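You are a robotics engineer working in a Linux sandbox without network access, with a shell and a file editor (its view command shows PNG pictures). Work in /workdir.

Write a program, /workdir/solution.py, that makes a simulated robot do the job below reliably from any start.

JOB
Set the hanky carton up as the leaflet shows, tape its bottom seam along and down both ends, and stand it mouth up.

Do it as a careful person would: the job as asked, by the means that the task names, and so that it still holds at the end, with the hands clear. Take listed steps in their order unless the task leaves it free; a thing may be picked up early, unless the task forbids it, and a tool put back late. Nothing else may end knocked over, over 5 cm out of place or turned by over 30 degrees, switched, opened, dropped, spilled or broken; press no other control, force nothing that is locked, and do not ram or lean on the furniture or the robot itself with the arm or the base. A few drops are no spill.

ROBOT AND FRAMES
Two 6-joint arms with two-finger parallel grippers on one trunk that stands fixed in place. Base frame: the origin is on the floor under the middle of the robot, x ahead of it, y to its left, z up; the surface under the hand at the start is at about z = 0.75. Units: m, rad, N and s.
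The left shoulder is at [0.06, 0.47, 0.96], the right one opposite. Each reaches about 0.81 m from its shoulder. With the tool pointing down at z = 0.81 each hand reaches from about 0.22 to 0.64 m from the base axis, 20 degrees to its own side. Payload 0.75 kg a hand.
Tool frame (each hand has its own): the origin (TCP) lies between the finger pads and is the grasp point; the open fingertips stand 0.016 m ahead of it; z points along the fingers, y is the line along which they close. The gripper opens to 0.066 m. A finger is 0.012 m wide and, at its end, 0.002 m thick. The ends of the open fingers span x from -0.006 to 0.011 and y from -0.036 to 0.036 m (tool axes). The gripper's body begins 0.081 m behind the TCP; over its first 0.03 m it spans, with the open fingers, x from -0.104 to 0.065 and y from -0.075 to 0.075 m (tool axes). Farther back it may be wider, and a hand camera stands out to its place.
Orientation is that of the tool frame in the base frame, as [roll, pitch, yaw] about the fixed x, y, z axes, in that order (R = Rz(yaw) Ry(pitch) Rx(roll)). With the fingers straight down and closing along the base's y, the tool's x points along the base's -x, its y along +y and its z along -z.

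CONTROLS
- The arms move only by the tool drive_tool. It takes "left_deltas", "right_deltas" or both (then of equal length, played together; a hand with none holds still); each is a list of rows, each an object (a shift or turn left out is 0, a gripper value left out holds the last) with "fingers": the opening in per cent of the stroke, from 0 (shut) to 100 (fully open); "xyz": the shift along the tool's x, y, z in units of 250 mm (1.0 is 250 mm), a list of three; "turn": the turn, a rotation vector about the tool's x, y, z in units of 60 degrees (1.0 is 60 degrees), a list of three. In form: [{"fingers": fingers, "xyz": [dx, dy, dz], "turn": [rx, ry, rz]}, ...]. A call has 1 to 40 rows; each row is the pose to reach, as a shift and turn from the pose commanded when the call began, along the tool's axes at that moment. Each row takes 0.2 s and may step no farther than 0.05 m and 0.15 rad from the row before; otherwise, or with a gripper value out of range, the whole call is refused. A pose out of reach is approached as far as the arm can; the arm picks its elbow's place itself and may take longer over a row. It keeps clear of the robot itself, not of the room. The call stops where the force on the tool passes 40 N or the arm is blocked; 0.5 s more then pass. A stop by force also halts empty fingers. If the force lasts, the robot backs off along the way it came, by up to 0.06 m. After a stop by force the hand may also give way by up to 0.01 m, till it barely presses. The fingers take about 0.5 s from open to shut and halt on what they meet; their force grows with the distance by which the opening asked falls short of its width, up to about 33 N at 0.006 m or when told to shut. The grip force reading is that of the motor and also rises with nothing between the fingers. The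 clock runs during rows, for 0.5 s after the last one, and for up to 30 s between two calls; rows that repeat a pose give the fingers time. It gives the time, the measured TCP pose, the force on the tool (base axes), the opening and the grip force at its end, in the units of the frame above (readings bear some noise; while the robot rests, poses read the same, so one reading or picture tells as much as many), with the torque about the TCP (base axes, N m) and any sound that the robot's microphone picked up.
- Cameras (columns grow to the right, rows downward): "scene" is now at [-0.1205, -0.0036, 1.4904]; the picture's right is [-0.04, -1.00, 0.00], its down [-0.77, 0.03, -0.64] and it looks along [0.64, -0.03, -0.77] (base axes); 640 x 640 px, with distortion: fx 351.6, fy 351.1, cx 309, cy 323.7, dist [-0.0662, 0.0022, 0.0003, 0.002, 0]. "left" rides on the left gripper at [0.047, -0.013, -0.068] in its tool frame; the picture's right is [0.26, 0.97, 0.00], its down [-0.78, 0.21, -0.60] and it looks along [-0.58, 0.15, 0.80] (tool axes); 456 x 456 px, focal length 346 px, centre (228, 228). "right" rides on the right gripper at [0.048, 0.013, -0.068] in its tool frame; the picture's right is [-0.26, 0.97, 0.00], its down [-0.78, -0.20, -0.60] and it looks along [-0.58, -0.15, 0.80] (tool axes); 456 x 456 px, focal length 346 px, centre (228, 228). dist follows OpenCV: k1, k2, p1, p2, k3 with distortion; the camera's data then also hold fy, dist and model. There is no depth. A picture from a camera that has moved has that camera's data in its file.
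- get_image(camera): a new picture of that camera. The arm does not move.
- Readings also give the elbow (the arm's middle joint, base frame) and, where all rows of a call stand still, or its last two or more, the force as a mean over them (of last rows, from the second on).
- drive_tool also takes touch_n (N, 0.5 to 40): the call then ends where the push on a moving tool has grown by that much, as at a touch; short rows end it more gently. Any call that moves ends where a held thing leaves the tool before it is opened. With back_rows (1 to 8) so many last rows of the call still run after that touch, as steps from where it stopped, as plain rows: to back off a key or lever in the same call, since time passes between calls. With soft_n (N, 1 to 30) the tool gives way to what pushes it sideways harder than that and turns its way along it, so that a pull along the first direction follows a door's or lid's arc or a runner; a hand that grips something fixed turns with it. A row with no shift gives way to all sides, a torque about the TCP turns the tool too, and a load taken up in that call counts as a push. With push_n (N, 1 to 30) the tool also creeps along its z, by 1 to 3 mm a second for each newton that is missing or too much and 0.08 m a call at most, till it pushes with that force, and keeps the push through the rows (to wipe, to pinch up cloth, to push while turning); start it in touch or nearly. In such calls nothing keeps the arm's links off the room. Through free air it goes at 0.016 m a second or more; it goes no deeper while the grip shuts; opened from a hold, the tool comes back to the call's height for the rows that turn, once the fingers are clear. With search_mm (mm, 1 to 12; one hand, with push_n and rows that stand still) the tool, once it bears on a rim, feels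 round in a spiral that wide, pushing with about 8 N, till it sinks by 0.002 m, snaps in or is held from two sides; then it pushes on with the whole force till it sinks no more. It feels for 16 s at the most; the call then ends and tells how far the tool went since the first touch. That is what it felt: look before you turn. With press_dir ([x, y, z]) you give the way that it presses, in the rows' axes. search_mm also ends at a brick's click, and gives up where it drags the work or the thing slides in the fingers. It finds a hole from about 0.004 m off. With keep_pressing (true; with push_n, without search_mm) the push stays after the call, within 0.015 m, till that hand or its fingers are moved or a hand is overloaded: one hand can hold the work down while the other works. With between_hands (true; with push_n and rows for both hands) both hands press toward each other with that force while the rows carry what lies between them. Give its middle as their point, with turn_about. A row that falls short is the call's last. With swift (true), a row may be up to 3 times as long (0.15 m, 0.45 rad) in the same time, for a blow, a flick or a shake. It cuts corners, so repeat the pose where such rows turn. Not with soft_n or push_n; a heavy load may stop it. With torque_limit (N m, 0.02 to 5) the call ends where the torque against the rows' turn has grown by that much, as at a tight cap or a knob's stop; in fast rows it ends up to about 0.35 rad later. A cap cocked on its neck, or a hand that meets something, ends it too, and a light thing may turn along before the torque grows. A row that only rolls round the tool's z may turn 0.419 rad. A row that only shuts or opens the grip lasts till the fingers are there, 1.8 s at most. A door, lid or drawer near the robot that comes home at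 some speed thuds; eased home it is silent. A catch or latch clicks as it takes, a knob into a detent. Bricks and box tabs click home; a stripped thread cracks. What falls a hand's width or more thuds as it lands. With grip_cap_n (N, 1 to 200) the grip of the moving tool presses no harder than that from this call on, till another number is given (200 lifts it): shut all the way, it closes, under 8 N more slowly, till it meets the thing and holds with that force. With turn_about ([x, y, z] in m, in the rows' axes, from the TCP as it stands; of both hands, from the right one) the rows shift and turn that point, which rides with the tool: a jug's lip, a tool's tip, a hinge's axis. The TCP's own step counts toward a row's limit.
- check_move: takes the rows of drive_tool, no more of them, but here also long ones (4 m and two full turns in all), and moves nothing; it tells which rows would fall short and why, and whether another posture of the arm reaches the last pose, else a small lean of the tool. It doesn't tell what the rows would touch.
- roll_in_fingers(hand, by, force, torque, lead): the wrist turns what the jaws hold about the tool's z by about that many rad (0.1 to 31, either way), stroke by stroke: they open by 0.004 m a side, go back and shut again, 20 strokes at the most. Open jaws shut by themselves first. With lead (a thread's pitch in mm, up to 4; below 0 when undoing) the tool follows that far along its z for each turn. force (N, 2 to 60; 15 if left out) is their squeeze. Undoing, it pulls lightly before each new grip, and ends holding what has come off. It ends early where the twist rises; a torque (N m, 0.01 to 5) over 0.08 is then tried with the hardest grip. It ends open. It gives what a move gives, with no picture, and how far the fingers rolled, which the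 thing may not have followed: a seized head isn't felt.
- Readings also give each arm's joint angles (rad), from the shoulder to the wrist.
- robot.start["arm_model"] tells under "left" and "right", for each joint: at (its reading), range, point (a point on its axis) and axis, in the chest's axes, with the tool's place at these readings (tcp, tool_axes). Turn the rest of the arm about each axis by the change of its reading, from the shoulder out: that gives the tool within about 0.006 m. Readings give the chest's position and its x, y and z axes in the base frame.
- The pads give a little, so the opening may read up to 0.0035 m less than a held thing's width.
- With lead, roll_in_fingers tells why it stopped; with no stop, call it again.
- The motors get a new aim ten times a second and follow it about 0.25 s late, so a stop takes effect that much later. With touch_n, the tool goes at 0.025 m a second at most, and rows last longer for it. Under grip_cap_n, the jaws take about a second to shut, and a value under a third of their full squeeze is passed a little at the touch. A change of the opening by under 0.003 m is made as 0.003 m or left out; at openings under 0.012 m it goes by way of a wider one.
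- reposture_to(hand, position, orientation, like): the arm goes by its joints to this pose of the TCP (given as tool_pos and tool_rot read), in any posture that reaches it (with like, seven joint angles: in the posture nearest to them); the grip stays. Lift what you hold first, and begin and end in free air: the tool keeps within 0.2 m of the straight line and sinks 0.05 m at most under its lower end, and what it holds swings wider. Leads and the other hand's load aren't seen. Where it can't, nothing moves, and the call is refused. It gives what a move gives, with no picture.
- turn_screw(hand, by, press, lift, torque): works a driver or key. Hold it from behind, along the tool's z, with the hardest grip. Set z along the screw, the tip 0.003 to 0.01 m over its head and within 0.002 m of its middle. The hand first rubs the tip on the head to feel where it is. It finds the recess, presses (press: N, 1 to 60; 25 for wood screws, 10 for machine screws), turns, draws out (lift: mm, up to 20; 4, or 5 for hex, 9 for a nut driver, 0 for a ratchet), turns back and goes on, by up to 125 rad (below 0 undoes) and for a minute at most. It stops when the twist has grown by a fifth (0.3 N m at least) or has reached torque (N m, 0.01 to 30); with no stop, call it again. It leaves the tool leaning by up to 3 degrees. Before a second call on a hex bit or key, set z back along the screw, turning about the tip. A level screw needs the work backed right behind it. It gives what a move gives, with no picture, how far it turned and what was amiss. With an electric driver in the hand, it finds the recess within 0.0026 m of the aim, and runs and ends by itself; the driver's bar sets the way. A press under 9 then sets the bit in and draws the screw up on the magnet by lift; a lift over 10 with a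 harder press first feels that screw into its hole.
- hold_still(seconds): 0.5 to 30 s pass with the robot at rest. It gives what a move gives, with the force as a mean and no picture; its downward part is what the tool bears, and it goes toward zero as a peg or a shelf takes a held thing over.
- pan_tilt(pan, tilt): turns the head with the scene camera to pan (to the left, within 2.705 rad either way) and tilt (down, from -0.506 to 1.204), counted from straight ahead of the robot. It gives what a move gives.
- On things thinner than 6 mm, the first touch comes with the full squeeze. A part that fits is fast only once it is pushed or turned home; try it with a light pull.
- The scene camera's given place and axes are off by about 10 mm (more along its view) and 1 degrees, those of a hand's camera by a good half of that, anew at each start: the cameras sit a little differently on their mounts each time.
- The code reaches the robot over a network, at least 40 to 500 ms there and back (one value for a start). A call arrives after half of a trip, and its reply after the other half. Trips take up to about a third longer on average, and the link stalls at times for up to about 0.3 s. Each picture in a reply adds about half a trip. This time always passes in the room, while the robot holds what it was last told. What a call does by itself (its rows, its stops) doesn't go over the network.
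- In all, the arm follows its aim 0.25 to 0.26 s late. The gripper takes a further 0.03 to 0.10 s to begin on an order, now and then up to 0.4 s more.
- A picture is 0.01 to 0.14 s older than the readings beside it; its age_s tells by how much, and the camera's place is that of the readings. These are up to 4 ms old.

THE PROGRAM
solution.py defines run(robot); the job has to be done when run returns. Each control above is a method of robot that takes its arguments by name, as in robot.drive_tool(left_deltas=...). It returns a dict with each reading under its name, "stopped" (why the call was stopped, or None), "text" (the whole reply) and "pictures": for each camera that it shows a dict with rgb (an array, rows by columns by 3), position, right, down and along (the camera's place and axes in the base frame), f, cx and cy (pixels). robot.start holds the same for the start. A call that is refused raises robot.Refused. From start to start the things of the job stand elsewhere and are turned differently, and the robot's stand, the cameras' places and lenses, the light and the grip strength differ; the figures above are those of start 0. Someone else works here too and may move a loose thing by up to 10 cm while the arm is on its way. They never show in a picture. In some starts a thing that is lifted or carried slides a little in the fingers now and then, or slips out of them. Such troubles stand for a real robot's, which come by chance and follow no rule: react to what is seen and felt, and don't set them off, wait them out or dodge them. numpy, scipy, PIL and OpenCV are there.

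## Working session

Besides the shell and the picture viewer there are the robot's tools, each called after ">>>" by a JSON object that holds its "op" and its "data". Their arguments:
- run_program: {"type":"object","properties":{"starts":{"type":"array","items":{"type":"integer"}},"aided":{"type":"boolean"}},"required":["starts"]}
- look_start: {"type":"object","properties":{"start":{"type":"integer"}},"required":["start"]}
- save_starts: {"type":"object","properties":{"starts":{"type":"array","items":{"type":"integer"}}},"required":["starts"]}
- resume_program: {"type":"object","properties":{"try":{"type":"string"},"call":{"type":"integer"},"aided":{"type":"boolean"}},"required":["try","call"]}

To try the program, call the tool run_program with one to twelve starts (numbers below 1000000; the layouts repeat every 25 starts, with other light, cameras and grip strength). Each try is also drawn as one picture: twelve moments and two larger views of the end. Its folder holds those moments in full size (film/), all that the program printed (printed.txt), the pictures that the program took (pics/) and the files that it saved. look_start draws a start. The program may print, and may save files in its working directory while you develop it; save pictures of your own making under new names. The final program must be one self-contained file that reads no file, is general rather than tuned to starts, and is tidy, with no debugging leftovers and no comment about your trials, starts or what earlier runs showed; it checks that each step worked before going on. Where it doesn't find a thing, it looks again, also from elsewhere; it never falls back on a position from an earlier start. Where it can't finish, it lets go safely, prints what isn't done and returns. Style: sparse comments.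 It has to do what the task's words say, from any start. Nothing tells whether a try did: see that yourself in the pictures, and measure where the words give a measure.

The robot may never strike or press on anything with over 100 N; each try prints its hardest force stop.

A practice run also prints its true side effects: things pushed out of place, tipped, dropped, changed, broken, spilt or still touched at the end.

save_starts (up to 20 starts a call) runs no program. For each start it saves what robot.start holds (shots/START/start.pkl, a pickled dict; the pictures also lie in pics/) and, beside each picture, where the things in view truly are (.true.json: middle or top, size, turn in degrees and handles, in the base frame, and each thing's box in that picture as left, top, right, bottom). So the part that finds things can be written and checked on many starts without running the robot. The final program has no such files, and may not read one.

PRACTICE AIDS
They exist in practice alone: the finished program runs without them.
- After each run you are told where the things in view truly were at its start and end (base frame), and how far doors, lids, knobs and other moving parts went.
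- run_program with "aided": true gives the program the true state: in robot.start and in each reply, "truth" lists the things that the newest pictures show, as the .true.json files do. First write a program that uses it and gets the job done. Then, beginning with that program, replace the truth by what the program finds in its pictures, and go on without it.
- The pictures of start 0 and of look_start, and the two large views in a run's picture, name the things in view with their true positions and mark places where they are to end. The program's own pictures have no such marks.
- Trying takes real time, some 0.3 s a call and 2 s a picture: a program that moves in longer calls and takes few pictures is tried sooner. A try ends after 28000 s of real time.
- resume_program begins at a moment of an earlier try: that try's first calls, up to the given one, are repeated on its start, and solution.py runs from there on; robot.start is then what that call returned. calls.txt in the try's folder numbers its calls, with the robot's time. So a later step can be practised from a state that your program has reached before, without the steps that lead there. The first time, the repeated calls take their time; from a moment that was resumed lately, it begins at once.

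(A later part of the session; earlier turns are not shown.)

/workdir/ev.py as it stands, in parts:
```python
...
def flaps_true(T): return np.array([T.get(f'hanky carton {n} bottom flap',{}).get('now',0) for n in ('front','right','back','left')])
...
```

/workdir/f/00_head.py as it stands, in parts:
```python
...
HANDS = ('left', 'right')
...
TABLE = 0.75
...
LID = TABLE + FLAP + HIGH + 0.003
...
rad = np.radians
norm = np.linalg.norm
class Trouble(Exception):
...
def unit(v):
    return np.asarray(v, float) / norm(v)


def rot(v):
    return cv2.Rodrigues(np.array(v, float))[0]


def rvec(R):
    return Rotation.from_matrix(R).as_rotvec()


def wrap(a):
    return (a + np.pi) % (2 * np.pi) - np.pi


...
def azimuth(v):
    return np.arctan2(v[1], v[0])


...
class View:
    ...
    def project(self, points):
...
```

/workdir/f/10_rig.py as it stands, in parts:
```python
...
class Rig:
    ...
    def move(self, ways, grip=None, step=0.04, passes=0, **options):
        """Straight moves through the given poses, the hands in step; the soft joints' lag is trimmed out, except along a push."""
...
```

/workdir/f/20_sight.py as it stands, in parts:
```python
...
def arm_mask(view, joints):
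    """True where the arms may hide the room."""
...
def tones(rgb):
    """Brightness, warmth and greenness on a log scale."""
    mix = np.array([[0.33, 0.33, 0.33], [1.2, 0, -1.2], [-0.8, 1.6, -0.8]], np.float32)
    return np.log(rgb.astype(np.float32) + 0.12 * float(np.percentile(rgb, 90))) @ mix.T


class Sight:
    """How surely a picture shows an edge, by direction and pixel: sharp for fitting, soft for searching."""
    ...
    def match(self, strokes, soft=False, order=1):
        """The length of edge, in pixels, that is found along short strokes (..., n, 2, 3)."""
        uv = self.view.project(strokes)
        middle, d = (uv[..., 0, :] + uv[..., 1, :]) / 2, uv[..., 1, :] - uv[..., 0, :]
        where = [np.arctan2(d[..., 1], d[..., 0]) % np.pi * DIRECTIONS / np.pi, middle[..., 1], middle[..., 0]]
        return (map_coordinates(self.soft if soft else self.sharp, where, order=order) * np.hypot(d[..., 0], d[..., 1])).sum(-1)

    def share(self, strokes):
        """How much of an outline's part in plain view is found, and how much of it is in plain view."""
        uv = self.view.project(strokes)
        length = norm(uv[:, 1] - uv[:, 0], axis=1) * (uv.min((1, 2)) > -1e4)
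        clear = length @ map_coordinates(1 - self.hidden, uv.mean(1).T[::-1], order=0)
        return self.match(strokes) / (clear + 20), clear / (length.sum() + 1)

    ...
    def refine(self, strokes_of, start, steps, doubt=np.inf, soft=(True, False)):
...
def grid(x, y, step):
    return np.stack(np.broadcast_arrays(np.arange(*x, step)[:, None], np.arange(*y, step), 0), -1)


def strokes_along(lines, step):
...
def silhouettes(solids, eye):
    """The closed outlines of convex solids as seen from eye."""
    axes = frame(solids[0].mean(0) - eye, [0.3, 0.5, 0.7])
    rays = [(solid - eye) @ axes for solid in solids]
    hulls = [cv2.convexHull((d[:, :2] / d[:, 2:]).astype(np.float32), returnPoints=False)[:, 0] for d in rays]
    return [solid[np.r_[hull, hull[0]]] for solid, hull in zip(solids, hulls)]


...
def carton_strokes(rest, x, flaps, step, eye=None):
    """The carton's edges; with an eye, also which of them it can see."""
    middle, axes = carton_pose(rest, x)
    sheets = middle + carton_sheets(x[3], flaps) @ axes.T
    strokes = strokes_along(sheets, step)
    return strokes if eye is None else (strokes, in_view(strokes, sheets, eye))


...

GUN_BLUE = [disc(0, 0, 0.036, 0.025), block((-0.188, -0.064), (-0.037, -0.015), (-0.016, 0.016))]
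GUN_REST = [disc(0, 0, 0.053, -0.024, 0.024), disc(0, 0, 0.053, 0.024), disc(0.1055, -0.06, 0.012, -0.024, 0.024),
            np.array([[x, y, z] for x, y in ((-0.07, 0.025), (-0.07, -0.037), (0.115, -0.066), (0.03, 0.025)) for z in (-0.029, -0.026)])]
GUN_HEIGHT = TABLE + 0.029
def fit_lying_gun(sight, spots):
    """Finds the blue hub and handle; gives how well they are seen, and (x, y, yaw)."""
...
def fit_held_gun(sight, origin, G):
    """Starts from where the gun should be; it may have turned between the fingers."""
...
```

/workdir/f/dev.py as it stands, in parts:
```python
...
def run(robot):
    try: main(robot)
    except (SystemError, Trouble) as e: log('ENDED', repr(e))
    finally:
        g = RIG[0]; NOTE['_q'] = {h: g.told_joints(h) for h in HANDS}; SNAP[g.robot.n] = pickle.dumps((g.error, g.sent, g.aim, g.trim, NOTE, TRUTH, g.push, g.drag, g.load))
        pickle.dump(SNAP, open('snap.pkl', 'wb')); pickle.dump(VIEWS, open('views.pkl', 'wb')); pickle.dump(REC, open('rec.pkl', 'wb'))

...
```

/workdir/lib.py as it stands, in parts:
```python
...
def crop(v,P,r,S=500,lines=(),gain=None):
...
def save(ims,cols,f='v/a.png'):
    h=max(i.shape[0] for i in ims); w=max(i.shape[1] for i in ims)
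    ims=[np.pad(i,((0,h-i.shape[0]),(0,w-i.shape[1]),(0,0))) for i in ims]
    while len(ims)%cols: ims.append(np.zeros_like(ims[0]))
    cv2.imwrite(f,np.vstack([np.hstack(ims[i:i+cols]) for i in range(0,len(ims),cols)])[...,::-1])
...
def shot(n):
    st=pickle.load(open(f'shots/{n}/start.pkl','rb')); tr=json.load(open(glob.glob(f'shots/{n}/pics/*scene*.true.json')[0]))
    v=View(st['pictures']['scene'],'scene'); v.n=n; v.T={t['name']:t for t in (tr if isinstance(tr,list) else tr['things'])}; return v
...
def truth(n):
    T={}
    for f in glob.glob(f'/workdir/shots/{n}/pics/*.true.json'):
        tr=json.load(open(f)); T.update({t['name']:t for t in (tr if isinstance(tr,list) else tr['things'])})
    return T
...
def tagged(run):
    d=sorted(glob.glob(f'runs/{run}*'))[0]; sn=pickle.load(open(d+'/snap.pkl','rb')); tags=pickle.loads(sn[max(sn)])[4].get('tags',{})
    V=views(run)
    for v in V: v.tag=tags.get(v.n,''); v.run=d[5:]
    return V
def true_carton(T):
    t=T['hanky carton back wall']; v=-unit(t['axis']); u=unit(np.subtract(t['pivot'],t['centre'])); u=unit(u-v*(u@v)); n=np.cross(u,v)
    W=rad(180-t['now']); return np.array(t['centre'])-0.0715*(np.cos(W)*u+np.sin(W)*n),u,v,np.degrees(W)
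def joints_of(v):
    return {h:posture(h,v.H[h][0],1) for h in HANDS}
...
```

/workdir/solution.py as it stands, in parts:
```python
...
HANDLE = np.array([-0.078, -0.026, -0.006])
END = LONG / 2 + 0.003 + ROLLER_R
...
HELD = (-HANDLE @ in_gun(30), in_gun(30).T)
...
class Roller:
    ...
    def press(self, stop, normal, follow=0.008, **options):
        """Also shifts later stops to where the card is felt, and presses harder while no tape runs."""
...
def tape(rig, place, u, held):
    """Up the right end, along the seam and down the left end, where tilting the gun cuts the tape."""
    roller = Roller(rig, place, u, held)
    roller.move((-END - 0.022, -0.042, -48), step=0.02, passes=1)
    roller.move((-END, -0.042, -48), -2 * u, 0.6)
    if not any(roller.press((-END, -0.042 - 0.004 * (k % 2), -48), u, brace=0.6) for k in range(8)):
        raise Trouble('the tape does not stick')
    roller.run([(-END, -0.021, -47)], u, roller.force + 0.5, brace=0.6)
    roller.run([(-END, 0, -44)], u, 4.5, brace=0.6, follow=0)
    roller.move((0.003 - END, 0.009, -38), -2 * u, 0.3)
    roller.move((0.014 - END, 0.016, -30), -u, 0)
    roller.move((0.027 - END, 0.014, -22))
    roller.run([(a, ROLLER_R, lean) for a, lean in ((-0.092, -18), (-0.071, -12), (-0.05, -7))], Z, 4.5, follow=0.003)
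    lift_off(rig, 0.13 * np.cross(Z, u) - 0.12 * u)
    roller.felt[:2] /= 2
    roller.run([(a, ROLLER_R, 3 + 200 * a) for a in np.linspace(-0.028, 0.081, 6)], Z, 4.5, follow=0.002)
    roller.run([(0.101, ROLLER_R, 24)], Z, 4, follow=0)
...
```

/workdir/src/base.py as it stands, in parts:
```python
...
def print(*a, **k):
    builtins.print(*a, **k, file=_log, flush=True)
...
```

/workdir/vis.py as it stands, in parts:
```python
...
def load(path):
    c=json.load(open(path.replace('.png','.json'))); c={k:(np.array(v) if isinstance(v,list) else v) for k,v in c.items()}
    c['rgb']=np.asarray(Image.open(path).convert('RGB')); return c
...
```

>>> {"op": "resume_program", "data": {"try": "069_start22", "call": 192, "aided": true}}

```text
start 22: the program ran to its end; ended at 303 s after 8 calls; force stops 0; side effects: hanky carton back bottom is still touched; hanky carton front bottom is still touched; tape gun is still touched; picture: runs/072_start22/film.png
truly, at the start (base frame, m): hanky carton middle [0.453, 0.069, 0.751], turned -140.0 degrees; hanky carton left bottom flap middle [0.423, 0.158, 0.757], turned to 0.0 degrees (shut 90.0, open 0.0); hanky carton front bottom flap middle [0.394, 0.138, 0.751], turned to 0.0 degrees (shut 90.0, open 0.0); hanky carton back wall middle [0.346, -0.021, 0.76], turned to 178.0 degrees (shut 90.0, open 0.0); hanky carton back bottom flap middle [0.287, 0.047, 0.76], turned to 0.0 degrees (shut 90.0, open 0.0); hanky carton left wall middle [0.479, 0.092, 0.757], turned to 2.0 degrees (shut 90.0, open 0.0); hanky carton back top flap middle [0.405, -0.09, 0.76], turned to 0.0 degrees (shut 90.0, open 0.0); marker pen middle [0.555, 0.375, 0.759], turned 7.0 degrees; hanky carton left top flap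 middle [0.536, 0.026, 0.757], turned to 0.0 degrees (shut 90.0, open 0.0); hanky carton front top flap middle [0.511, 0.001, 0.751], turned to 0.0 degrees (shut 90.0, open 0.0); new tape roll middle [0.555, 0.465, 0.774], turned -90.0 degrees; blue tape gun middle [0.452, -0.344, 0.779], turned 17.0 degrees
truly, at the end (base frame, m): hanky carton middle [0.354, -0.146, 0.875], turned -42.0 degrees; hanky carton left bottom flap middle [0.35, -0.047, 0.926], turned to 91.4 degrees (shut 90.0, open 0.0); hanky carton back bottom flap middle [0.429, -0.068, 0.93], turned to 90.4 degrees (shut 90.0, open 0.0); hanky carton front bottom flap middle [0.378, -0.12, 0.93], turned to 90.4 degrees (shut 90.0, open 0.0); blue tape gun middle [0.579, -0.287, 0.948], turned 129.0 degrees; hanky carton left wall middle [0.324, -0.023, 0.875], turned to 88.4 degrees (shut 90.0, open 0.0); hanky carton right bottom flap middle [0.457, -0.141, 0.926], turned to 90.9 degrees (shut 90.0, open 0.0); hanky carton right wall middle [0.483, -0.165, 0.875], turned to 88.4 degrees (shut 90.0, open 0.0); hanky carton left top flap middle [0.324, -0.023, 0.788], turned to 0.0 degrees (shut 90.0, open 0.0); hanky carton front top flap middle [0.355, -0.145, 0.785], turned to 1.4 degrees (shut 90.0, open 0.0); used tissue carton first short base flap middle [0.792, -0.357, 0.818], turned to -8.8 degrees (shut 90.0, open 0.0); flat cup carton first short base flap middle [0.764, -0.371, 0.786], turned to 0.1 degrees (shut 90.0, open 0.0); used tissue carton second long base flap middle [0.789, -0.38, 0.808], turned to -0.0 degrees (shut 90.0, open 0.0); flat biscuit carton first short base flap middle [0.78, -0.37, 0.792], turned to 0.1 degrees (shut 90.0, open 0.0); flat cup carton second long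 base flap middle [0.764, -0.406, 0.783], turned to 0.0 degrees (shut 90.0, open 0.0); flat biscuit carton second long base flap middle [0.778, -0.399, 0.789], turned to 0.0 degrees (shut 90.0, open 0.0)
truly, parts that move: hanky carton left bottom flap turns from 90 (shut) to 0 (open) degrees: 0 at the start, 0 to 91.4 on the way, 91.4 at the end; hanky carton front bottom flap turns from 90 (shut) to 0 (open) degrees: 0 at the start, 0 to 90.4 on the way, 90.4 at the end; hanky carton back wall turns from 90 (shut) to 0 (open) degrees: 178 at the start, 178 to 178 on the way, 178 at the end; hanky carton back bottom flap turns from 90 (shut) to 0 (open) degrees: 0 at the start, 0 to 90.4 on the way, 90.4 at the end; hanky carton left wall turns from 90 (shut) to 0 (open) degrees: 2 at the start, 2 to 88.4 on the way, 88.4 at the end; hanky carton back top flap turns from 90 (shut) to 0 (open) degrees: 0 at the start, 0 to 0 on the way, 0 at the end; hanky carton left top flap turns from 90 (shut) to 0 (open) degrees: 0 at the start, 0 to 0 on the way, 0 at the end; hanky carton front top flap turns from 90 (shut) to 0 (open) degrees: 0 at the start, 0 to 1.4 on the way, 1.4 at the end
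```

```bash
cd /workdir; sed 's/ l\[[^F]*F[^]]*\]//' runs/072*/log.txt | cut -c1-100
```

```text
193 see gun [577 -264 1058] 136.0 91
   held: shift [-7 0 -3] rot [0.6 0.7 1.1]
197 301s m r[600 -309 986] e[-1 0 0] F[-2 0 -4] p0.0 w21.8 T0.14  W=88 [355 -146 875] -42/90
198 302s m r[591 -298 984] e[2 -4 -2] F[7 -3 -6] p2.0 w21.8 T0.42  W=88 [355 -146 875] -42/90
yaw -9
199 303s m r[591 -298 985] e[2 -4 -2] F[6 -3 -4] p4.5 w21.8 T0.63 rip W=88 [354 -146 875] -42/90
   held: shift [-6 -0 -3] rot [-1.2 -0.   1.6]
   roller [-121 -6 -43] axis [ 8. -1.] lean -47 ['rip']
```

```bash
cd /workdir; python3 - <<'EOF'
s=open('f/60_tape.py').read()
s=s.replace('''    roller.move((-END, -0.042, -48), -2 * u, 0.6)
    if not any(roller.press((-END, -0.042 - 0.004 * (k % 2), -48), u, brace=0.6) for k in range(8)):
        raise Trouble('the tape does not stick')
    roller.run([(-END, -0.021, -47)], u, roller.force + 0.5, brace=0.6)
''','''    stuck = roller.move((-END, -0.042, -48), -2 * u, 0.6)
    for k in range(8):
        stuck += roller.press((-END, -0.042 - 0.003 * (k % 2), -48), u, brace=0.6)
        if stuck:
            break
    else:
        raise Trouble('the tape does not stick')
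    roller.run([(-END, -0.021, -47)], u, max(roller.force, 4.7), brace=0.6)
''')
open('f/60_tape.py','w').write(s)
EOF
cat > t2.py <<'EOF'
from lib import *
from ev import flaps_true
ims=[]
for r in ('069_start2','069_start5','069_start22'):
    V=[v for v in tagged(r) if v.tag=='box']
    for v in V[:8]:
        c,u,m,W=true_carton(v.T); print(r,v.n,flaps_true(v.T).round(0),round(W))
        if r!='069_start5': ims.append(crop(v,c+0.03*Z,100,340))
save(ims,4)
EOF
python3 t2.py
```

```text
069_start2 96 [ 0.  0. -1.  0.] 87
069_start2 101 [ 0.  0. -1.  0.] 87
069_start2 113 [ 1. -0. -1. 54.] 88
069_start2 129 [-1. 53. -1. 54.] 91
069_start2 141 [-1. 91. -1. 93.] 89
069_start2 150 [-1. 91. -1. 93.] 87
069_start2 164 [50. 91. 44. 93.] 89
069_start2 176 [90. 92. 90. 93.] 89
069_start5 104 [ 0.  0. -1.  0.] 86
069_start5 108 [ 0.  0. -1.  0.] 87
069_start5 120 [ 2.  0. -1. 53.] 89
069_start5 137 [-1. 55. -1. 53.] 87
069_start5 149 [-1. 91. -1. 92.] 88
069_start5 157 [-1. 91. -1. 92.] 87
069_start5 169 [46. 91. 45. 92.] 89
069_start5 181 [90. 91. 90. 92.] 89
069_start22 108 [ 0.  0. -1.  0.] 86
069_start22 113 [ 0.  0. -1.  0.] 86
069_start22 126 [ 1.  0. -1. 53.] 91
069_start22 143 [-1. 52. -1. 52.] 87
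069_start22 155 [-1. 91. -1. 92.] 88
069_start22 164 [-1. 91. -1. 92.] 87
069_start22 178 [50. 91. 39. 91.] 88
069_start22 190 [90. 91. 90. 91.] 88
```

View /workdir/v/a.png

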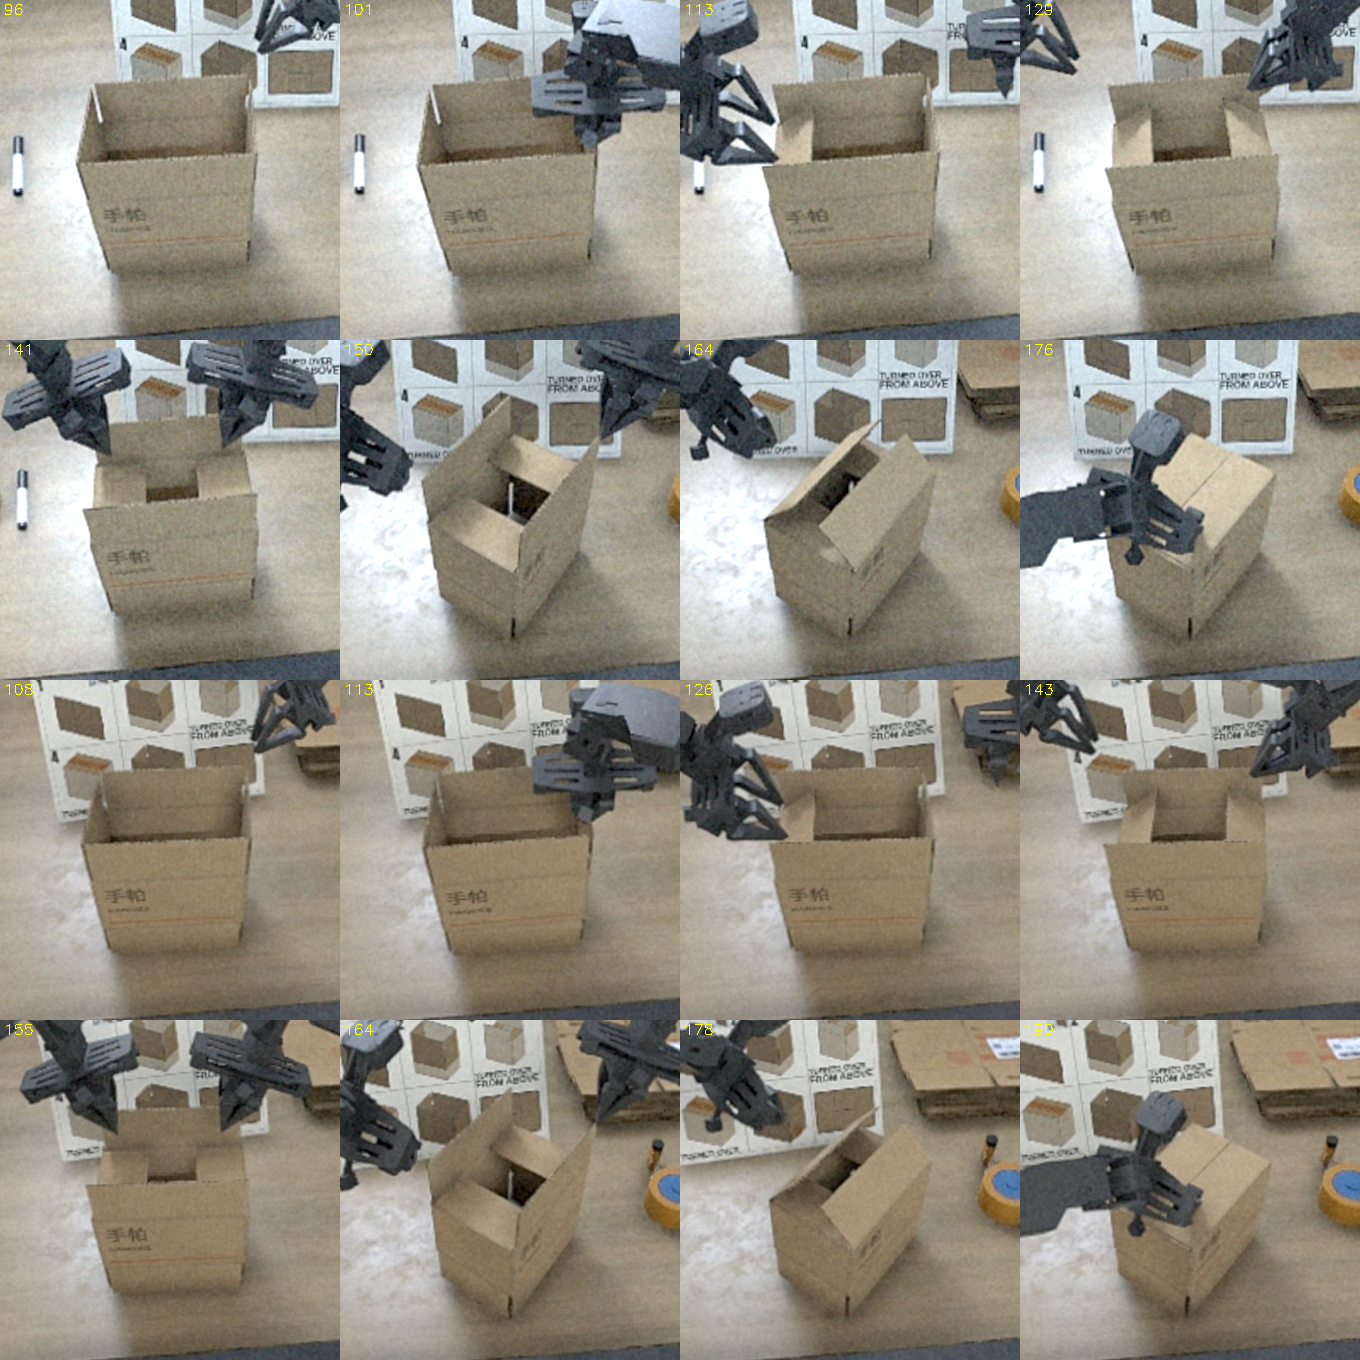

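```bash
cd /workdir; cat > t2.py <<'EOF'
from lib import *
def prof(v,hid):
    S=Sight(v,hid,tones(v.rgb)); xs=np.arange(0.16,0.40,0.002); best=np.zeros(len(xs))
    for a in rad(np.arange(-3,3.1,0.5)):
        st=strokes_along([np.array([[0,-0.45,0],[0,0.35,0]])@rot(Z*a).T+TABLE*Z],0.01)[:80].reshape(10,8,2,3)
        m=S.match(st+xs[:,None,None,None,None]*X); best=np.maximum(best,np.sort(m,1)[:,:7].mean(1))
    pk=[i for i in range(1,len(xs)-1) if best[i]==best[max(0,i-3):i+4].max() and best[i]>1.5]
    return ' '.join(f'{xs[i]*1000:.0f}:{best[i]:.0f}' for i in pk)
for r in ('069_start2','069_start5','069_start22','069_start10','069_start13','065_start7','065_start1','059_start17'):
    v=[v for v in tagged(r) if v.tag=='flat'][0]; T=truth(int(r.split('start')[1])); print(r,round(T['marker pen']['centre'][0]-0.345,3) if 'marker pen' in T else '',prof(v,arm_mask(v,joints_of(v))))
for n in range(25):
    v=shot(n); st=pickle.load(open(f'shots/{n}/start.pkl','rb')); T=truth(n)
    print(n,round(T['marker pen']['centre'][0]-0.345,3) if 'marker pen' in T else '',prof(v,arm_mask(v,{h:np.delete(st[h+'_joint angles'],2) for h in HANDS})))
EOF
python3 t2.py
```

```text
069_start2 0.21 224:20
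069_start5 0.31 220:14 258:4 296:4 310:12 324:15
069_start22 0.21 214:18
069_start10 0.21 218:23
069_start13  214:14 226:6 256:13 268:19
065_start7 0.16 218:21
065_start1 0.21 226:27
059_start17  214:8 250:3 302:12 316:12
0 0.26 216:16 256:16 268:17
1 0.21 210:30
2 0.21 210:15
3 0.26 216:21 254:14 266:17
4 0.21 228:27
5 0.31 212:13 252:4 288:2 302:12 316:15
6 0.26 200:15 228:2 240:13 252:18
7 0.16 230:19
8 0.21 220:26
9 0.26 212:13 250:13 264:16
10 0.21 234:26
11  232:25
12  202:12 242:18 256:16 306:2 382:2
13  228:13 240:7 272:13 284:18
14 0.31 200:20 238:3 288:13 302:19 350:2 360:4
15  218:12 258:12 272:15
16 0.21 212:26
17  220:9 282:2 306:14 320:12
18  216:18 238:2 272:2 300:12 316:17 346:3
19  230:12 268:13 282:18
20 0.26 220:14 260:13 274:11
21 0.21 220:24 264:2
22 0.21 216:23
23  232:20 268:11 282:14
24 0.21 228:26
```

```bash
cd /workdir; cat > eg.py <<'EOF'
from lib import *
import time
def blue(rgb):
    warm=tones(rgb)[...,1]; return np.clip(np.median(warm[200:450,150:550])-warm,0.3,1.6)
def test(v,hid,name):
    t=v.T.get('blue tape gun') or truth(v.n)['blue tape gun']; G=rot(Z*rad(t['yaw'])); O=np.array(t['centre'])+G@[0.035,0.0095,0]
    t0=time.time(); S=Sight(v,hid,blue(v.rgb),0.1); (q,c),x=fit_lying_gun(S,grid((0.28,0.68),(-0.64,0.2),0.008))
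    print(name,v.n,f'q{q:.2f} c{c:.2f} d{((x[:2]-O[:2])*1000).round(0)} yaw{np.degrees(wrap(x[2]-rad(t["yaw"]))):.1f} {time.time()-t0:.0f}s',flush=True)
    o=np.r_[x[:2],GUN_HEIGHT]; G=rot(Z*x[2])
    return crop(v,o-0.05*G[:,0],55,300,[o+s@G.T for s in silhouettes(GUN_BLUE,(v.p-o)@G)])
ims=[]
if sys.argv[1]=='shots':
    for n in range(25):
        v=shot(n); st=pickle.load(open(f'shots/{n}/start.pkl','rb')); ims.append(test(v,arm_mask(v,{h:np.delete(st[h+'_joint angles'],2) for h in HANDS}),'shot'))
else:
    for r in sys.argv[1:]:
        for v in [v for v in tagged(r) if v.tag=='gun'][1:]: ims.append(test(v,arm_mask(v,joints_of(v)),r))
save(ims[:16],4)
EOF
python3 eg.py 069_start2 069_start22 069_start13 069_start5 069_start10
```

```text
069_start2 29 q0.52 c0.99 d[ 4. -6.] yaw-0.6 5s
069_start2 169 q0.47 c0.99 d[ 4. -6.] yaw-1.0 5s
069_start2 171 q0.47 c0.99 d[ 4. -6.] yaw-0.9 5s
069_start2 256 q0.53 c0.99 d[ 4. -6.] yaw-0.8 5s
069_start22 29 q0.51 c0.99 d[-4.  0.] yaw-0.4 4s
069_start22 31 q0.53 c0.99 d[-4. -0.] yaw-0.4 4s
069_start22 33 q0.52 c0.99 d[-4.  0.] yaw-0.4 3s
069_start22 183 q0.49 c0.99 d[-5.  3.] yaw-0.3 3s
069_start22 185 q0.50 c0.99 d[-5.  2.] yaw-0.5 3s
069_start22 269 q0.57 c0.99 d[-5.  1.] yaw0.4 3s
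069_start22 270 q0.55 c0.99 d[-5.  1.] yaw0.1 3s
069_start22 272 q0.57 c0.99 d[-5.  2.] yaw0.1 3s
069_start13 29 q0.49 c0.99 d[ 1. -6.] yaw-0.6 5s
069_start13 146 q0.48 c0.99 d[ 1. -6.] yaw-0.8 5s
069_start13 148 q0.46 c0.99 d[ 1. -6.] yaw-0.8 4s
069_start5 29 q0.50 c0.99 d[ 3. -4.] yaw-1.4 4s
069_start5 31 q0.50 c0.99 d[ 3. -4.] yaw-1.4 4s
069_start5 33 q0.47 c0.99 d[ 3. -4.] yaw-1.6 4s
069_start5 174 q0.48 c0.99 d[ 1. -1.] yaw-1.1 4s
069_start5 176 q0.48 c0.99 d[ 1. -1.] yaw-1.3 4s
069_start5 260 q0.53 c0.99 d[ 2. -3.] yaw-1.8 4s
069_start5 261 q0.53 c0.99 d[ 2. -3.] yaw-1.6 4s
069_start5 263 q0.53 c0.99 d[ 2. -3.] yaw-1.9 4s
069_start10 29 q0.47 c0.99 d[-4. -3.] yaw-1.4 5s
069_start10 147 q0.47 c0.99 d[-4. -3.] yaw-1.4 5s
069_start10 149 q0.46 c0.98 d[-4. -3.] yaw-1.5 4s
069_start10 234 q0.51 c0.99 d[-4. -3.] yaw-1.0 4s
```

View /workdir/v/a.png

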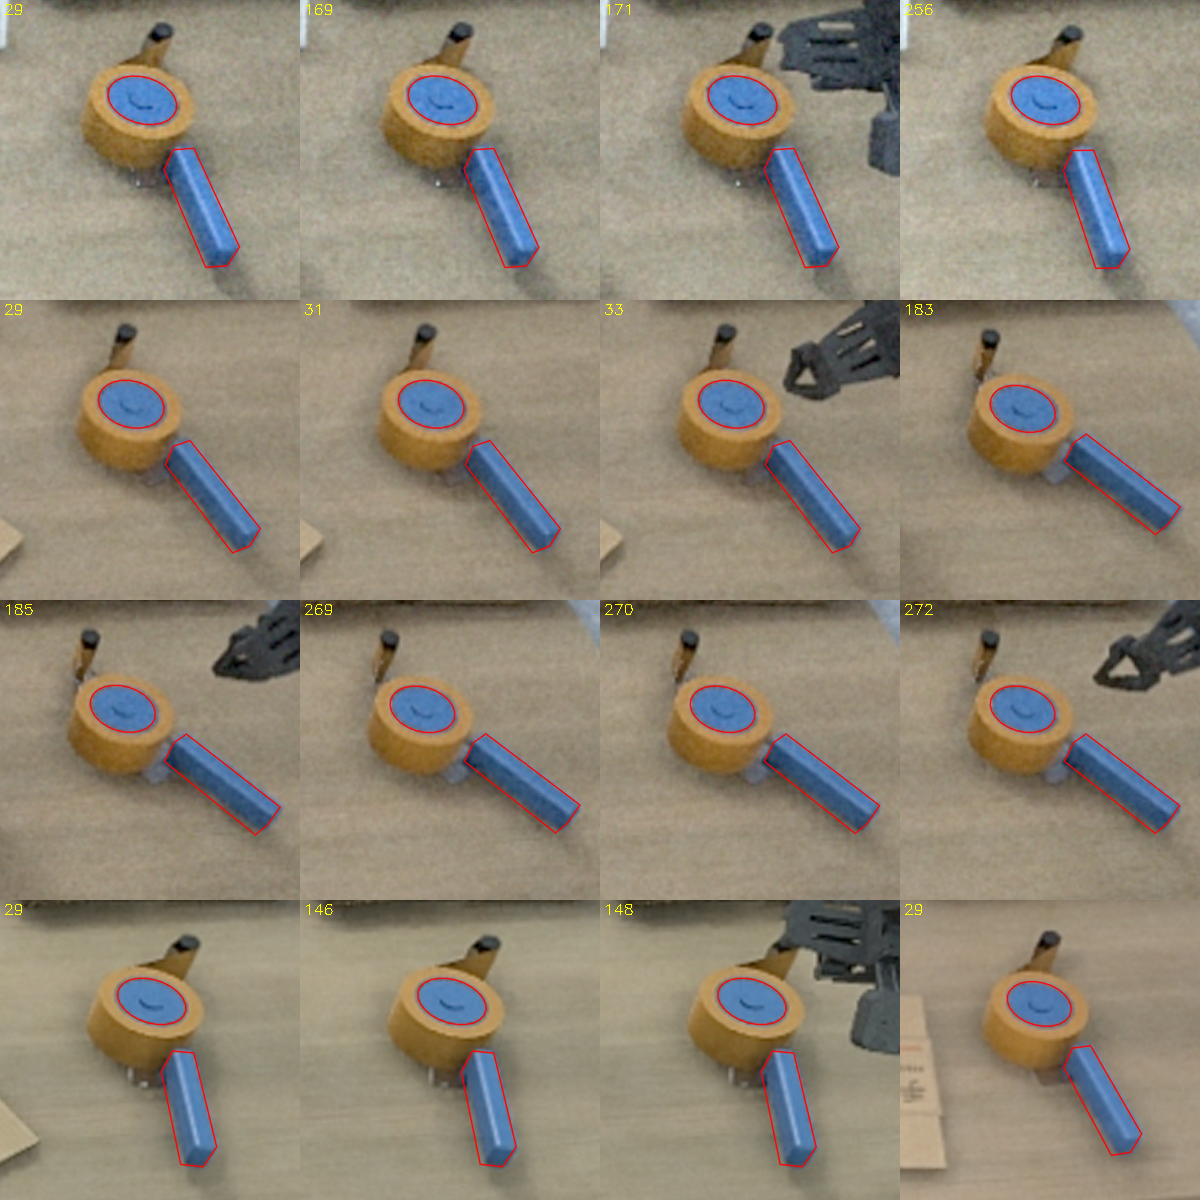

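```bash
cd /workdir; sed -i 's/(-0.037, -0.015), (-0.016, 0.016))\]/(-0.0365, -0.0155), (-0.013, 0.015))]/' f/20_sight.py; python3 eg.py 069_start2 069_start22 069_start13 069_start5 069_start10 | awk 'NR%4==1'; cat > eh.py <<'EOF'
from lib import *
import time
ims=[]
for r in sys.argv[1:]:
    for v in [v for v in tagged(r) if v.tag=='held']:
        (p,R),w=v.H['right']; t=v.T['blue tape gun']; t0=time.time()
        S=Sight(v,arm_mask(v,joints_of(v)),tones(v.rgb)); (q,c),(O,G)=fit_held_gun(S,p+R@HELD[0],R@HELD[1]); G0=R@HELD[1]
        e1=(O+G@[-0.035,-0.0095,0]-t['centre']); e2=O+G@[-0.1287,-0.0258,0]-t['handles'][0]
        print(r,v.n,f'q{q:.2f} c{c:.2f} centre{(e1*1000).round(0)} handle{(e2*1000).round(0)} rot',np.degrees(rvec(G0.T@G)).round(1),'shift',((O+G@HANDLE-p)@G0*1000).round(0),'tilt',round(np.degrees(np.arccos(G[2,2]))-t['tilt'],1),'yaw',round(np.degrees(wrap(azimuth(G[:,0])-rad(t['yaw']))),1),f'{time.time()-t0:.0f}s',flush=True)
        ims.append(crop(v,O,75,400,[O+s@G.T for s in silhouettes(GUN_BLUE+GUN_REST,(v.p-O)@G)])); ims.append(crop(v,O,75,400))
save(ims[:12],4)
EOF
python3 eh.py 069_start2 069_start22 069_start13 069_start5 069_start10 065_start7 065_start1
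```

```text
069_start2 29 q0.62 c0.99 d[ 4. -5.] yaw-0.1 5s
069_start22 29 q0.64 c0.99 d[-4.  1.] yaw0.9 5s
069_start22 185 q0.61 c0.99 d[-5.  2.] yaw0.9 5s
069_start13 29 q0.57 c0.99 d[ 1. -6.] yaw-0.1 5s
069_start5 31 q0.61 c0.99 d[ 3. -3.] yaw-0.4 5s
069_start5 260 q0.67 c0.99 d[ 2. -3.] yaw-0.8 5s
069_start10 147 q0.57 c0.99 d[-4. -2.] yaw-0.4 5s
069_start2 179 q0.37 c0.88 centre[ 4. -4. -0.] handle[ 5. -4. -1.] rot [-1.2 -0.1  0.3] shift [ 6. -0. -0.] tilt 0.1 yaw 0.4 2s
069_start22 193 q0.43 c0.83 centre[-4.  0. -2.] handle[-3. -0. -2.] rot [-1.5  4.6  0.7] shift [-2.  0.  1.] tilt 0.4 yaw 0.5 2s
069_start13 156 q0.41 c0.85 centre[-1. -2.  2.] handle[-0. -1.  1.] rot [-0.6 -1.  -0. ] shift [-0.  0.  1.] tilt -0.1 yaw 1.0 2s
069_start5 184 q0.38 c0.84 centre[ 1. -1.  3.] handle[ 1. -1.  2.] rot [-1.1 -0.1  0.2] shift [-2.  0.  3.] tilt 0.2 yaw 0.0 2s
069_start10 157 q0.42 c0.84 centre[-4. -4. -3.] handle[-4. -5. -4.] rot [-1.9  3.   0.2] shift [-6.  1. -0.] tilt 1.1 yaw 0.4 2s
065_start7 181 q0.40 c0.83 centre[ -1. -11.  -3.] handle[ -0. -12.  -4.] rot [-1.7  4.7 -0.2] shift [-2.  0. -2.] tilt 0.4 yaw 0.1 2s
065_start1 165 q0.37 c0.89 centre[ 6.  5. -1.] handle[ 6.  7. -0.] rot [-0.5 -1.4  0.2] shift [ 6.  0. -1.] tilt -0.7 yaw 1.4 2s
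```

View /workdir/v/a.png

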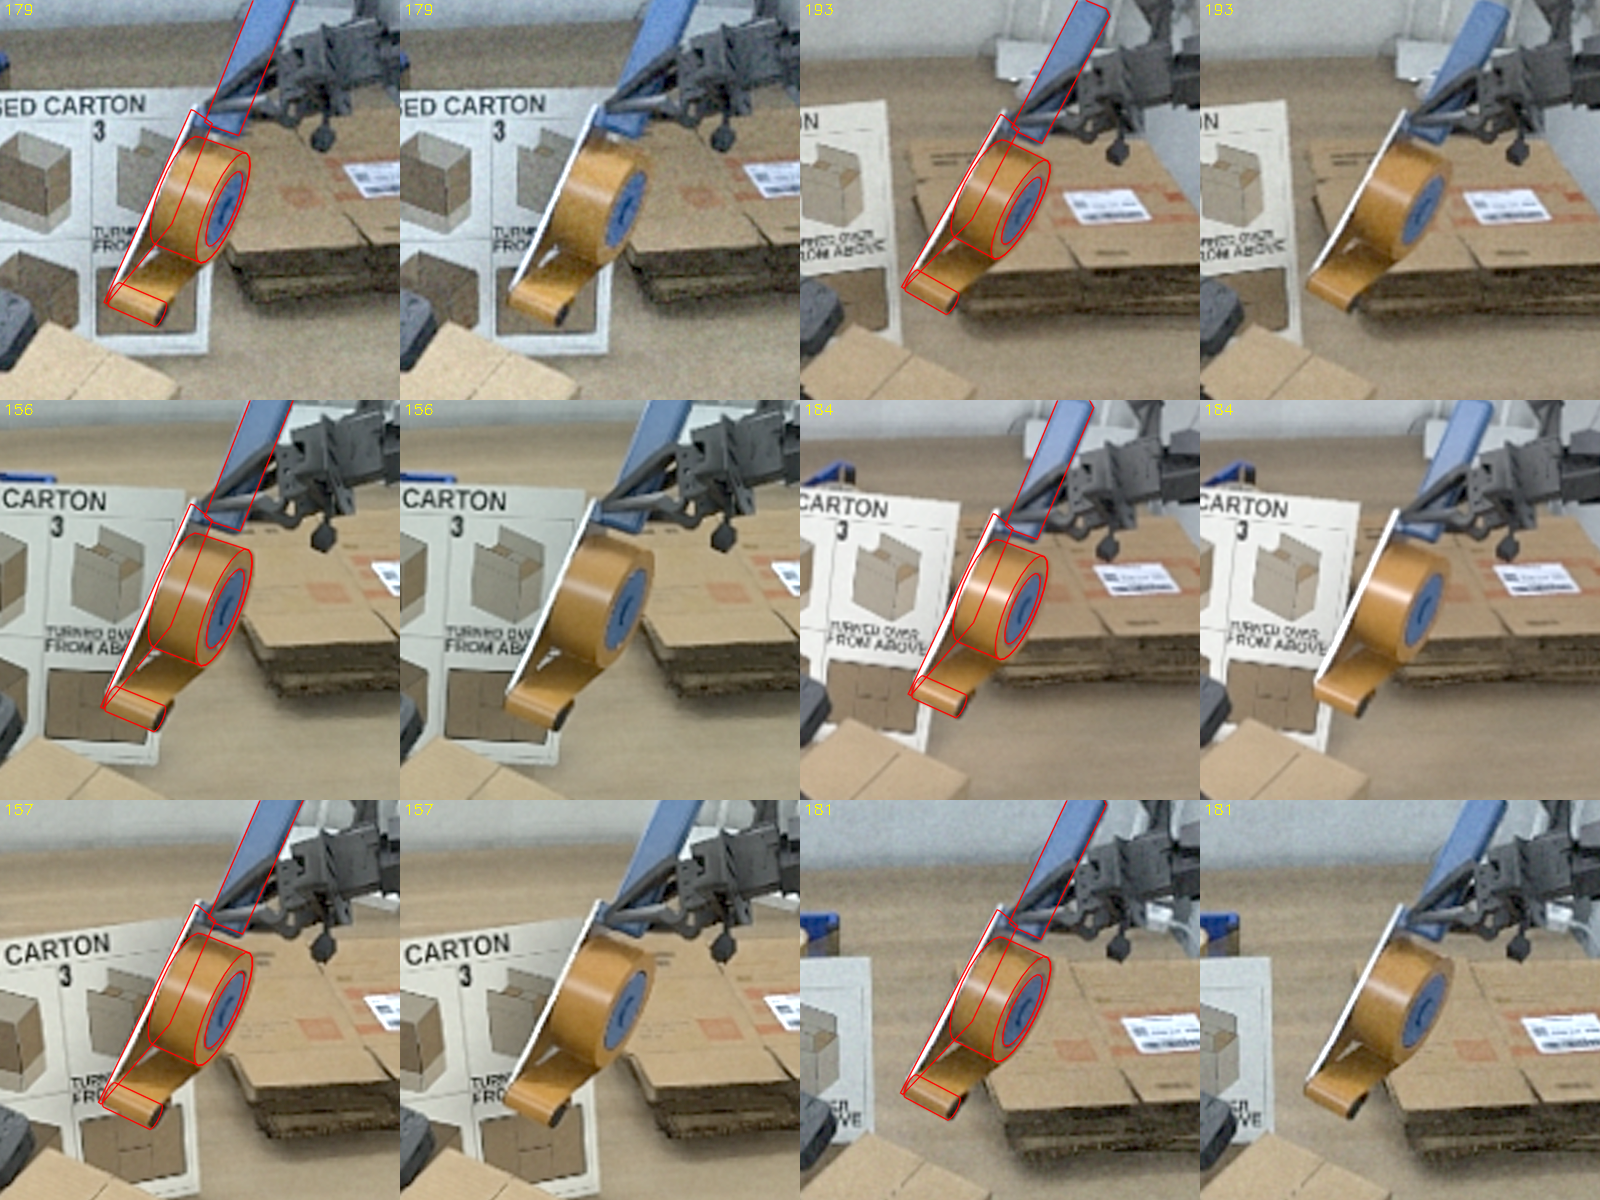

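```bash
cd /workdir; cat > t2.py <<'EOF'
from lib import *
from ev import flaps_true
OPT=[(0,20,46,68,90),(0,20,36,54,72,91)]
for r in ('069_start2','069_start22','069_start13','065_start5','065_start22'):
    for v in [v for v in tagged(r) if v.tag=='box'][:9]:
        c,u,m,W=true_carton(v.T); fl=flaps_true(v.T)
        if m[2]>-0.999: continue
        S=Sight(v,arm_mask(v,joints_of(v)),tones(v.rgb)); x=np.r_[c[:2],azimuth(u),W]
        sh=carton_strokes('bottom up',x,fl,0.009,v.p)[1]
        x=S.refine(lambda x:carton_strokes('bottom up',x,fl,0.009)[sh],x,[0.005,0.005,0.03,3])
        def sc(f):
            st,sh=carton_strokes('bottom up',x,f,0.009,v.p); st=st[sh]; mm=S.match(st); q,_=S.share(st); return mm-0.15*(mm/q),q
        b,q=sc(fl); out=[]
        for k in range(4): out.append(f'{fl[k]:.0f}:'+','.join(f'{sc(np.where(np.arange(4)==k,a,fl))[0]-b:.0f}' for a in OPT[k%2]))
        print(r[9:],v.n,f'{b:.0f} q{q:.2f}',' | '.join(out),flush=True)
EOF
python3 t2.py
```

```text
2 96 184 q0.32 0:-4,-53,-95,-78,-70 | 0:0,-26,-25,-23,-23,-22 | -1:8,-56,-46,-65,-72 | 0:0,-55,-58,-55,-53,-54
2 101 157 q0.34 0:-1,-39,-78,-73,-78 | 0:0,-6,-6,-7,-7,-7 | -1:7,-28,-25,-36,-47 | 0:0,-60,-60,-57,-61,-58
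2 113 141 q0.30 1:-5,-33,-85,-60,-61 | -0:1,-26,-28,-28,-26,-22 | -1:6,-55,-43,-58,-67 | 54:-14,-21,-21,-1,-23,-25
2 129 142 q0.31 -1:-7,-54,-88,-65,-68 | 53:-15,-15,-18,5,-19,-18 | -1:3,-47,-43,-48,-36 | 54:-29,-32,-27,-1,-26,-24
2 141 105 q0.27 -1:-11,-58,-93,-85,-81 | 91:-11,-11,-10,-14,-15,-0 | -1:2,-7,-5,-11,-20 | 93:-5,-1,-9,-12,-14,-1
2 150 281 q0.40 -1:3,-88,-109,-116,-84 | 91:-21,-43,-40,-40,-40,1 | -1:-7,-101,-96,-108,-125 | 93:-19,8,-24,-33,-16,5
2 164 332 q0.49 50:-110,-103,-29,-30,-106 | 91:-12,-35,-21,-16,-19,0 | 44:-101,-109,-25,-124,-103 | 93:-72,-53,-54,-51,-39,2
2 176 172 q0.42 90:-47,-46,-41,-49,0 | 92:-8,-14,-23,-16,-19,0 | 90:-28,-30,-32,-43,-1 | 93:-3,-4,-4,-6,-9,-0
2 230 213 q0.38 90:-35,-26,-6,1,0 | 92:-7,-16,-20,-15,-7,0 | 90:-24,-30,-29,-1,-0 | 93:-41,-44,-44,-45,-15,1
22 108 174 q0.32 0:-5,-71,-87,-85,-40 | 0:0,-21,-22,-20,-21,-20 | -1:3,-45,-37,-53,-46 | 0:0,-36,-33,-39,-38,-31
22 113 168 q0.36 0:-3,-65,-91,-88,-59 | 0:0,-11,-11,-12,-13,-12 | -1:4,-25,-22,-35,-34 | 0:0,-50,-48,-44,-48,-41
22 126 141 q0.31 1:-15,-65,-74,-75,-32 | 0:-0,-23,-25,-27,-26,-24 | -1:5,-41,-28,-41,-22 | 53:-18,-23,-28,-3,-23,-21
22 143 144 q0.32 -1:2,-71,-79,-80,-42 | 52:-8,-17,-22,1,-14,-19 | -1:7,-35,-34,-34,-25 | 52:-20,-24,-29,-4,-26,-27
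22 155 115 q0.29 -1:1,-56,-63,-69,-39 | 91:-8,-10,-10,-12,-14,0 | -1:0,-16,-14,-27,-31 | 92:-13,-17,-15,-17,-20,-0
22 164 215 q0.35 -1:13,-63,-80,-83,-48 | 91:-27,-35,-32,-30,-34,0 | -1:-11,-58,-60,-77,-83 | 92:-22,-1,-24,-30,-21,2
22 178 277 q0.45 50:-93,-86,-24,-9,-85 | 91:-16,-25,-20,-19,-5,0 | 39:-81,-96,-110,-108,-90 | 91:-77,-38,-38,-35,-28,0
22 190 187 q0.45 90:-65,-67,-61,-73,-4 | 91:-12,-15,-22,-20,-30,0 | 90:-40,-42,-48,-52,-1 | 91:-3,-5,-5,-8,-10,-0
22 243 188 q0.37 90:-32,-19,-1,2,-2 | 91:-12,-16,-23,-16,3,0 | 90:-4,-20,-30,23,-0 | 92:-28,-20,-17,-24,-5,-0
13 74 270 q0.39 0:-1,-97,-95,-105,-61 | -0:0,-17,-20,-19,-20,-14 | -1:3,-70,-50,-81,-74 | 0:0,-61,-73,-70,-72,-61
13 78 220 q0.40 0:-1,-90,-96,-103,-68 | 0:0,-11,-11,-11,-11,-13 | -1:5,-44,-37,-53,-57 | 0:0,-63,-68,-68,-69,-51
13 90 229 q0.39 1:-20,-85,-92,-96,-42 | 0:0,-49,-43,-45,-48,-41 | -1:2,-77,-53,-73,-67 | 53:-21,-36,-35,-4,-34,-28
13 107 238 q0.41 -1:2,-93,-107,-100,-60 | 55:-2,-26,-32,-3,-26,-25 | -1:2,-75,-56,-62,-41 | 53:-29,-34,-30,-5,-35,-31
13 118 194 q0.37 -1:-0,-83,-84,-94,-54 | 91:-10,-15,-18,-23,-22,-0 | -1:3,-20,-9,-45,-45 | 91:-10,-12,-22,-24,-26,-0
13 128 345 q0.45 -1:10,-97,-126,-130,-97 | 91:-43,-46,-40,-48,-53,0 | -1:-17,-90,-97,-117,-137 | 91:-33,-7,-47,-50,-40,1
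13 141 421 q0.57 48:-131,-114,-21,-15,-127 | 91:-26,-35,-19,-20,-23,0 | 45:-114,-109,-17,-128,-110 | 91:-84,-58,-57,-54,-38,0
13 153 257 q0.52 90:-68,-61,-60,-82,0 | 91:-8,-13,-22,-22,-25,0 | 90:-51,-48,-57,-61,-0 | 91:-3,-2,-1,-7,-8,0
13 207 255 q0.42 90:-36,-23,-4,-1,-0 | 91:-7,-19,-18,-18,-9,0 | 90:-27,-27,-46,5,-1 | 91:-39,-41,-39,-40,-27,-0
5 123 220 q0.38 0:0,-80,-87,-83,-22 | 0:0,-16,-17,-16,-19,-19 | -2:8,-27,-36,-47,-10 | 0:-2,-48,-57,-58,-57,-47
5 135 220 q0.36 -3:-34,-79,-81,-86,-54 | 0:0,-19,-31,-30,-28,-23 | -1:4,-30,-5,-35,-20 | 22:-18,-18,-28,-28,-19,-24
5 151 161 q0.33 -1:-17,-65,-80,-79,-56 | 55:5,-14,-14,-3,-13,-16 | -1:5,-35,-23,-42,-15 | 18:-18,0,-29,-35,-34,-27
5 162 138 q0.32 -1:-17,-75,-69,-63,-44 | 48:-16,-19,-12,-5,-9,-14 | -1:2,-25,-25,-36,-3 | 20:-35,1,-24,-28,-29,-20
5 170 266 q0.40 -1:-8,-71,-70,-80,-62 | 48:-16,-21,-30,-18,-22,-13 | -2:11,-44,-36,-41,-48 | 19:-53,4,-58,-65,-64,-52
22 106 150 q0.32 1:-19,-69,-78,-82,-24 | 0:1,-19,-22,-20,-20,-22 | -2:9,-9,-19,-26,13 | 0:0,-45,-42,-45,-40,-38
22 118 170 q0.32 -2:-15,-75,-80,-88,-46 | 0:-0,-26,-25,-26,-22,-22 | -2:8,-20,-16,-41,0 | 19:-12,0,-20,-22,-14,-19
22 134 129 q0.30 -1:-6,-68,-74,-80,-34 | 52:-13,-13,-12,4,-12,-13 | -3:13,-22,-19,-32,-1 | 17:-21,-13,-25,-29,-28,-22
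22 146 158 q0.35 -1:-9,-80,-85,-85,-42 | 52:3,-20,-16,3,-16,-14 | -3:-3,-20,-25,-31,-7 | 65:-11,-6,-11,-12,-9,-14
22 156 221 q0.36 -1:2,-68,-73,-72,-46 | 52:-31,-28,-28,4,-27,-29 | -4:-23,-69,-62,-69,-72 | 64:-46,-49,-21,-2,-15,-39
```

```bash
cd /workdir; cat > t2.py <<'EOF'
from lib import *
def contrast(view,start,along,across,n):
    a,b=np.meshgrid(np.arange(-0.06,0.0601,0.002),np.arange(0.004,0.0165,0.002))
    P=start+(b+0.02*np.arange(n)[:,None,None])[...,None]*along+a[...,None]*across
    col=tones(cv2.remap(view.rgb,view.project(P).astype(np.float32).reshape(-1,a.shape[1],2),None,cv2.INTER_LINEAR)).reshape(n,*a.shape,3).mean(1)*[0.5,1,1]
    out=[np.min([norm(np.median(col[:,k+11:k+32],1)-col[:,k+f:k+f+6].mean(1),axis=1) for f in (1,37)],0) for k in range(18)]
    return max(out,key=np.sum)
for r in ('069_start2','069_start5','069_start22','069_start10','069_start13'):
    V=tagged(r); t=[v for v in V if v.tag=='tail'][-2:]; B=[v for v in V if v.tag=='box']; b=B[-3]
    c,u,_,_=true_carton(b.T); u=unit(u*[1,1,0]); w=np.cross(Z,u)
    S=Sight(b,arm_mask(b,joints_of(b)),tones(b.rgb)); fl=np.full(4,90); x=np.r_[c[:2],azimuth(u),89]; sh=carton_strokes('bottom up',x,fl,0.009,b.p)[1]
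    x=S.refine(lambda x:carton_strokes('bottom up',x,fl,0.009)[sh],x,[0.005,0.005,0.03,3]); top=np.r_[x[:2],LID]
    print(r,'lid',contrast(b,top-0.1*u,u,w,10).round(2),'near',contrast(b,top-0.108*u,-Z,w,5).round(2),'far',contrast(t[1],top+0.108*u,-Z,w,5).round(2))
    b=B[7]; print('   bare lid',contrast(b,top-0.1*u,u,w,10).round(2))
EOF
python3 t2.py
```

```text
069_start2 lid [0.17 0.14 0.12 0.13 0.15 0.2  0.26 0.32 0.36 0.4 ] near [0.75 0.07 0.04 0.04 0.01] far [0.36 0.55 0.68 0.03 0.01]
   bare lid [0.17 0.29 0.13 0.28 0.02 0.01 0.01 0.02 0.03 0.01]
069_start5 lid [0.11 0.13 0.12 0.13 0.14 0.16 0.21 0.26 0.32 0.4 ] near [0.77 0.82 0.75 0.06 0.01] far [0.13 0.1  0.04 0.23 0.02]
   bare lid [0.21 0.11 0.3  0.14 0.04 0.02 0.02 0.02 0.01 0.01]
069_start22 lid [0.17 0.18 0.23 0.26 0.33 0.37 0.44 0.5  0.56 0.62] near [0.88 0.88 0.88 0.07 0.02] far [0.38 0.03 0.01 0.01 0.02]
   bare lid [0.31 0.13 0.21 0.2  0.05 0.01 0.01 0.02 0.02 0.  ]
069_start10 lid [0.14 0.12 0.12 0.12 0.15 0.17 0.21 0.26 0.31 0.38] near [0.81 0.88 0.82 0.06 0.01] far [0.38 0.47 0.71 0.02 0.02]
   bare lid [0.12 0.26 0.03 0.3  0.01 0.01 0.   0.   0.01 0.15]
069_start13 lid [0.19 0.16 0.12 0.11 0.12 0.12 0.15 0.2  0.25 0.29] near [0.79 0.83 0.79 0.08 0.01] far [0.25 0.47 0.72 0.01 0.02]
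   bare lid [0.19 0.33 0.1  0.26 0.01 0.01 0.   0.01 0.01 0.01]
```

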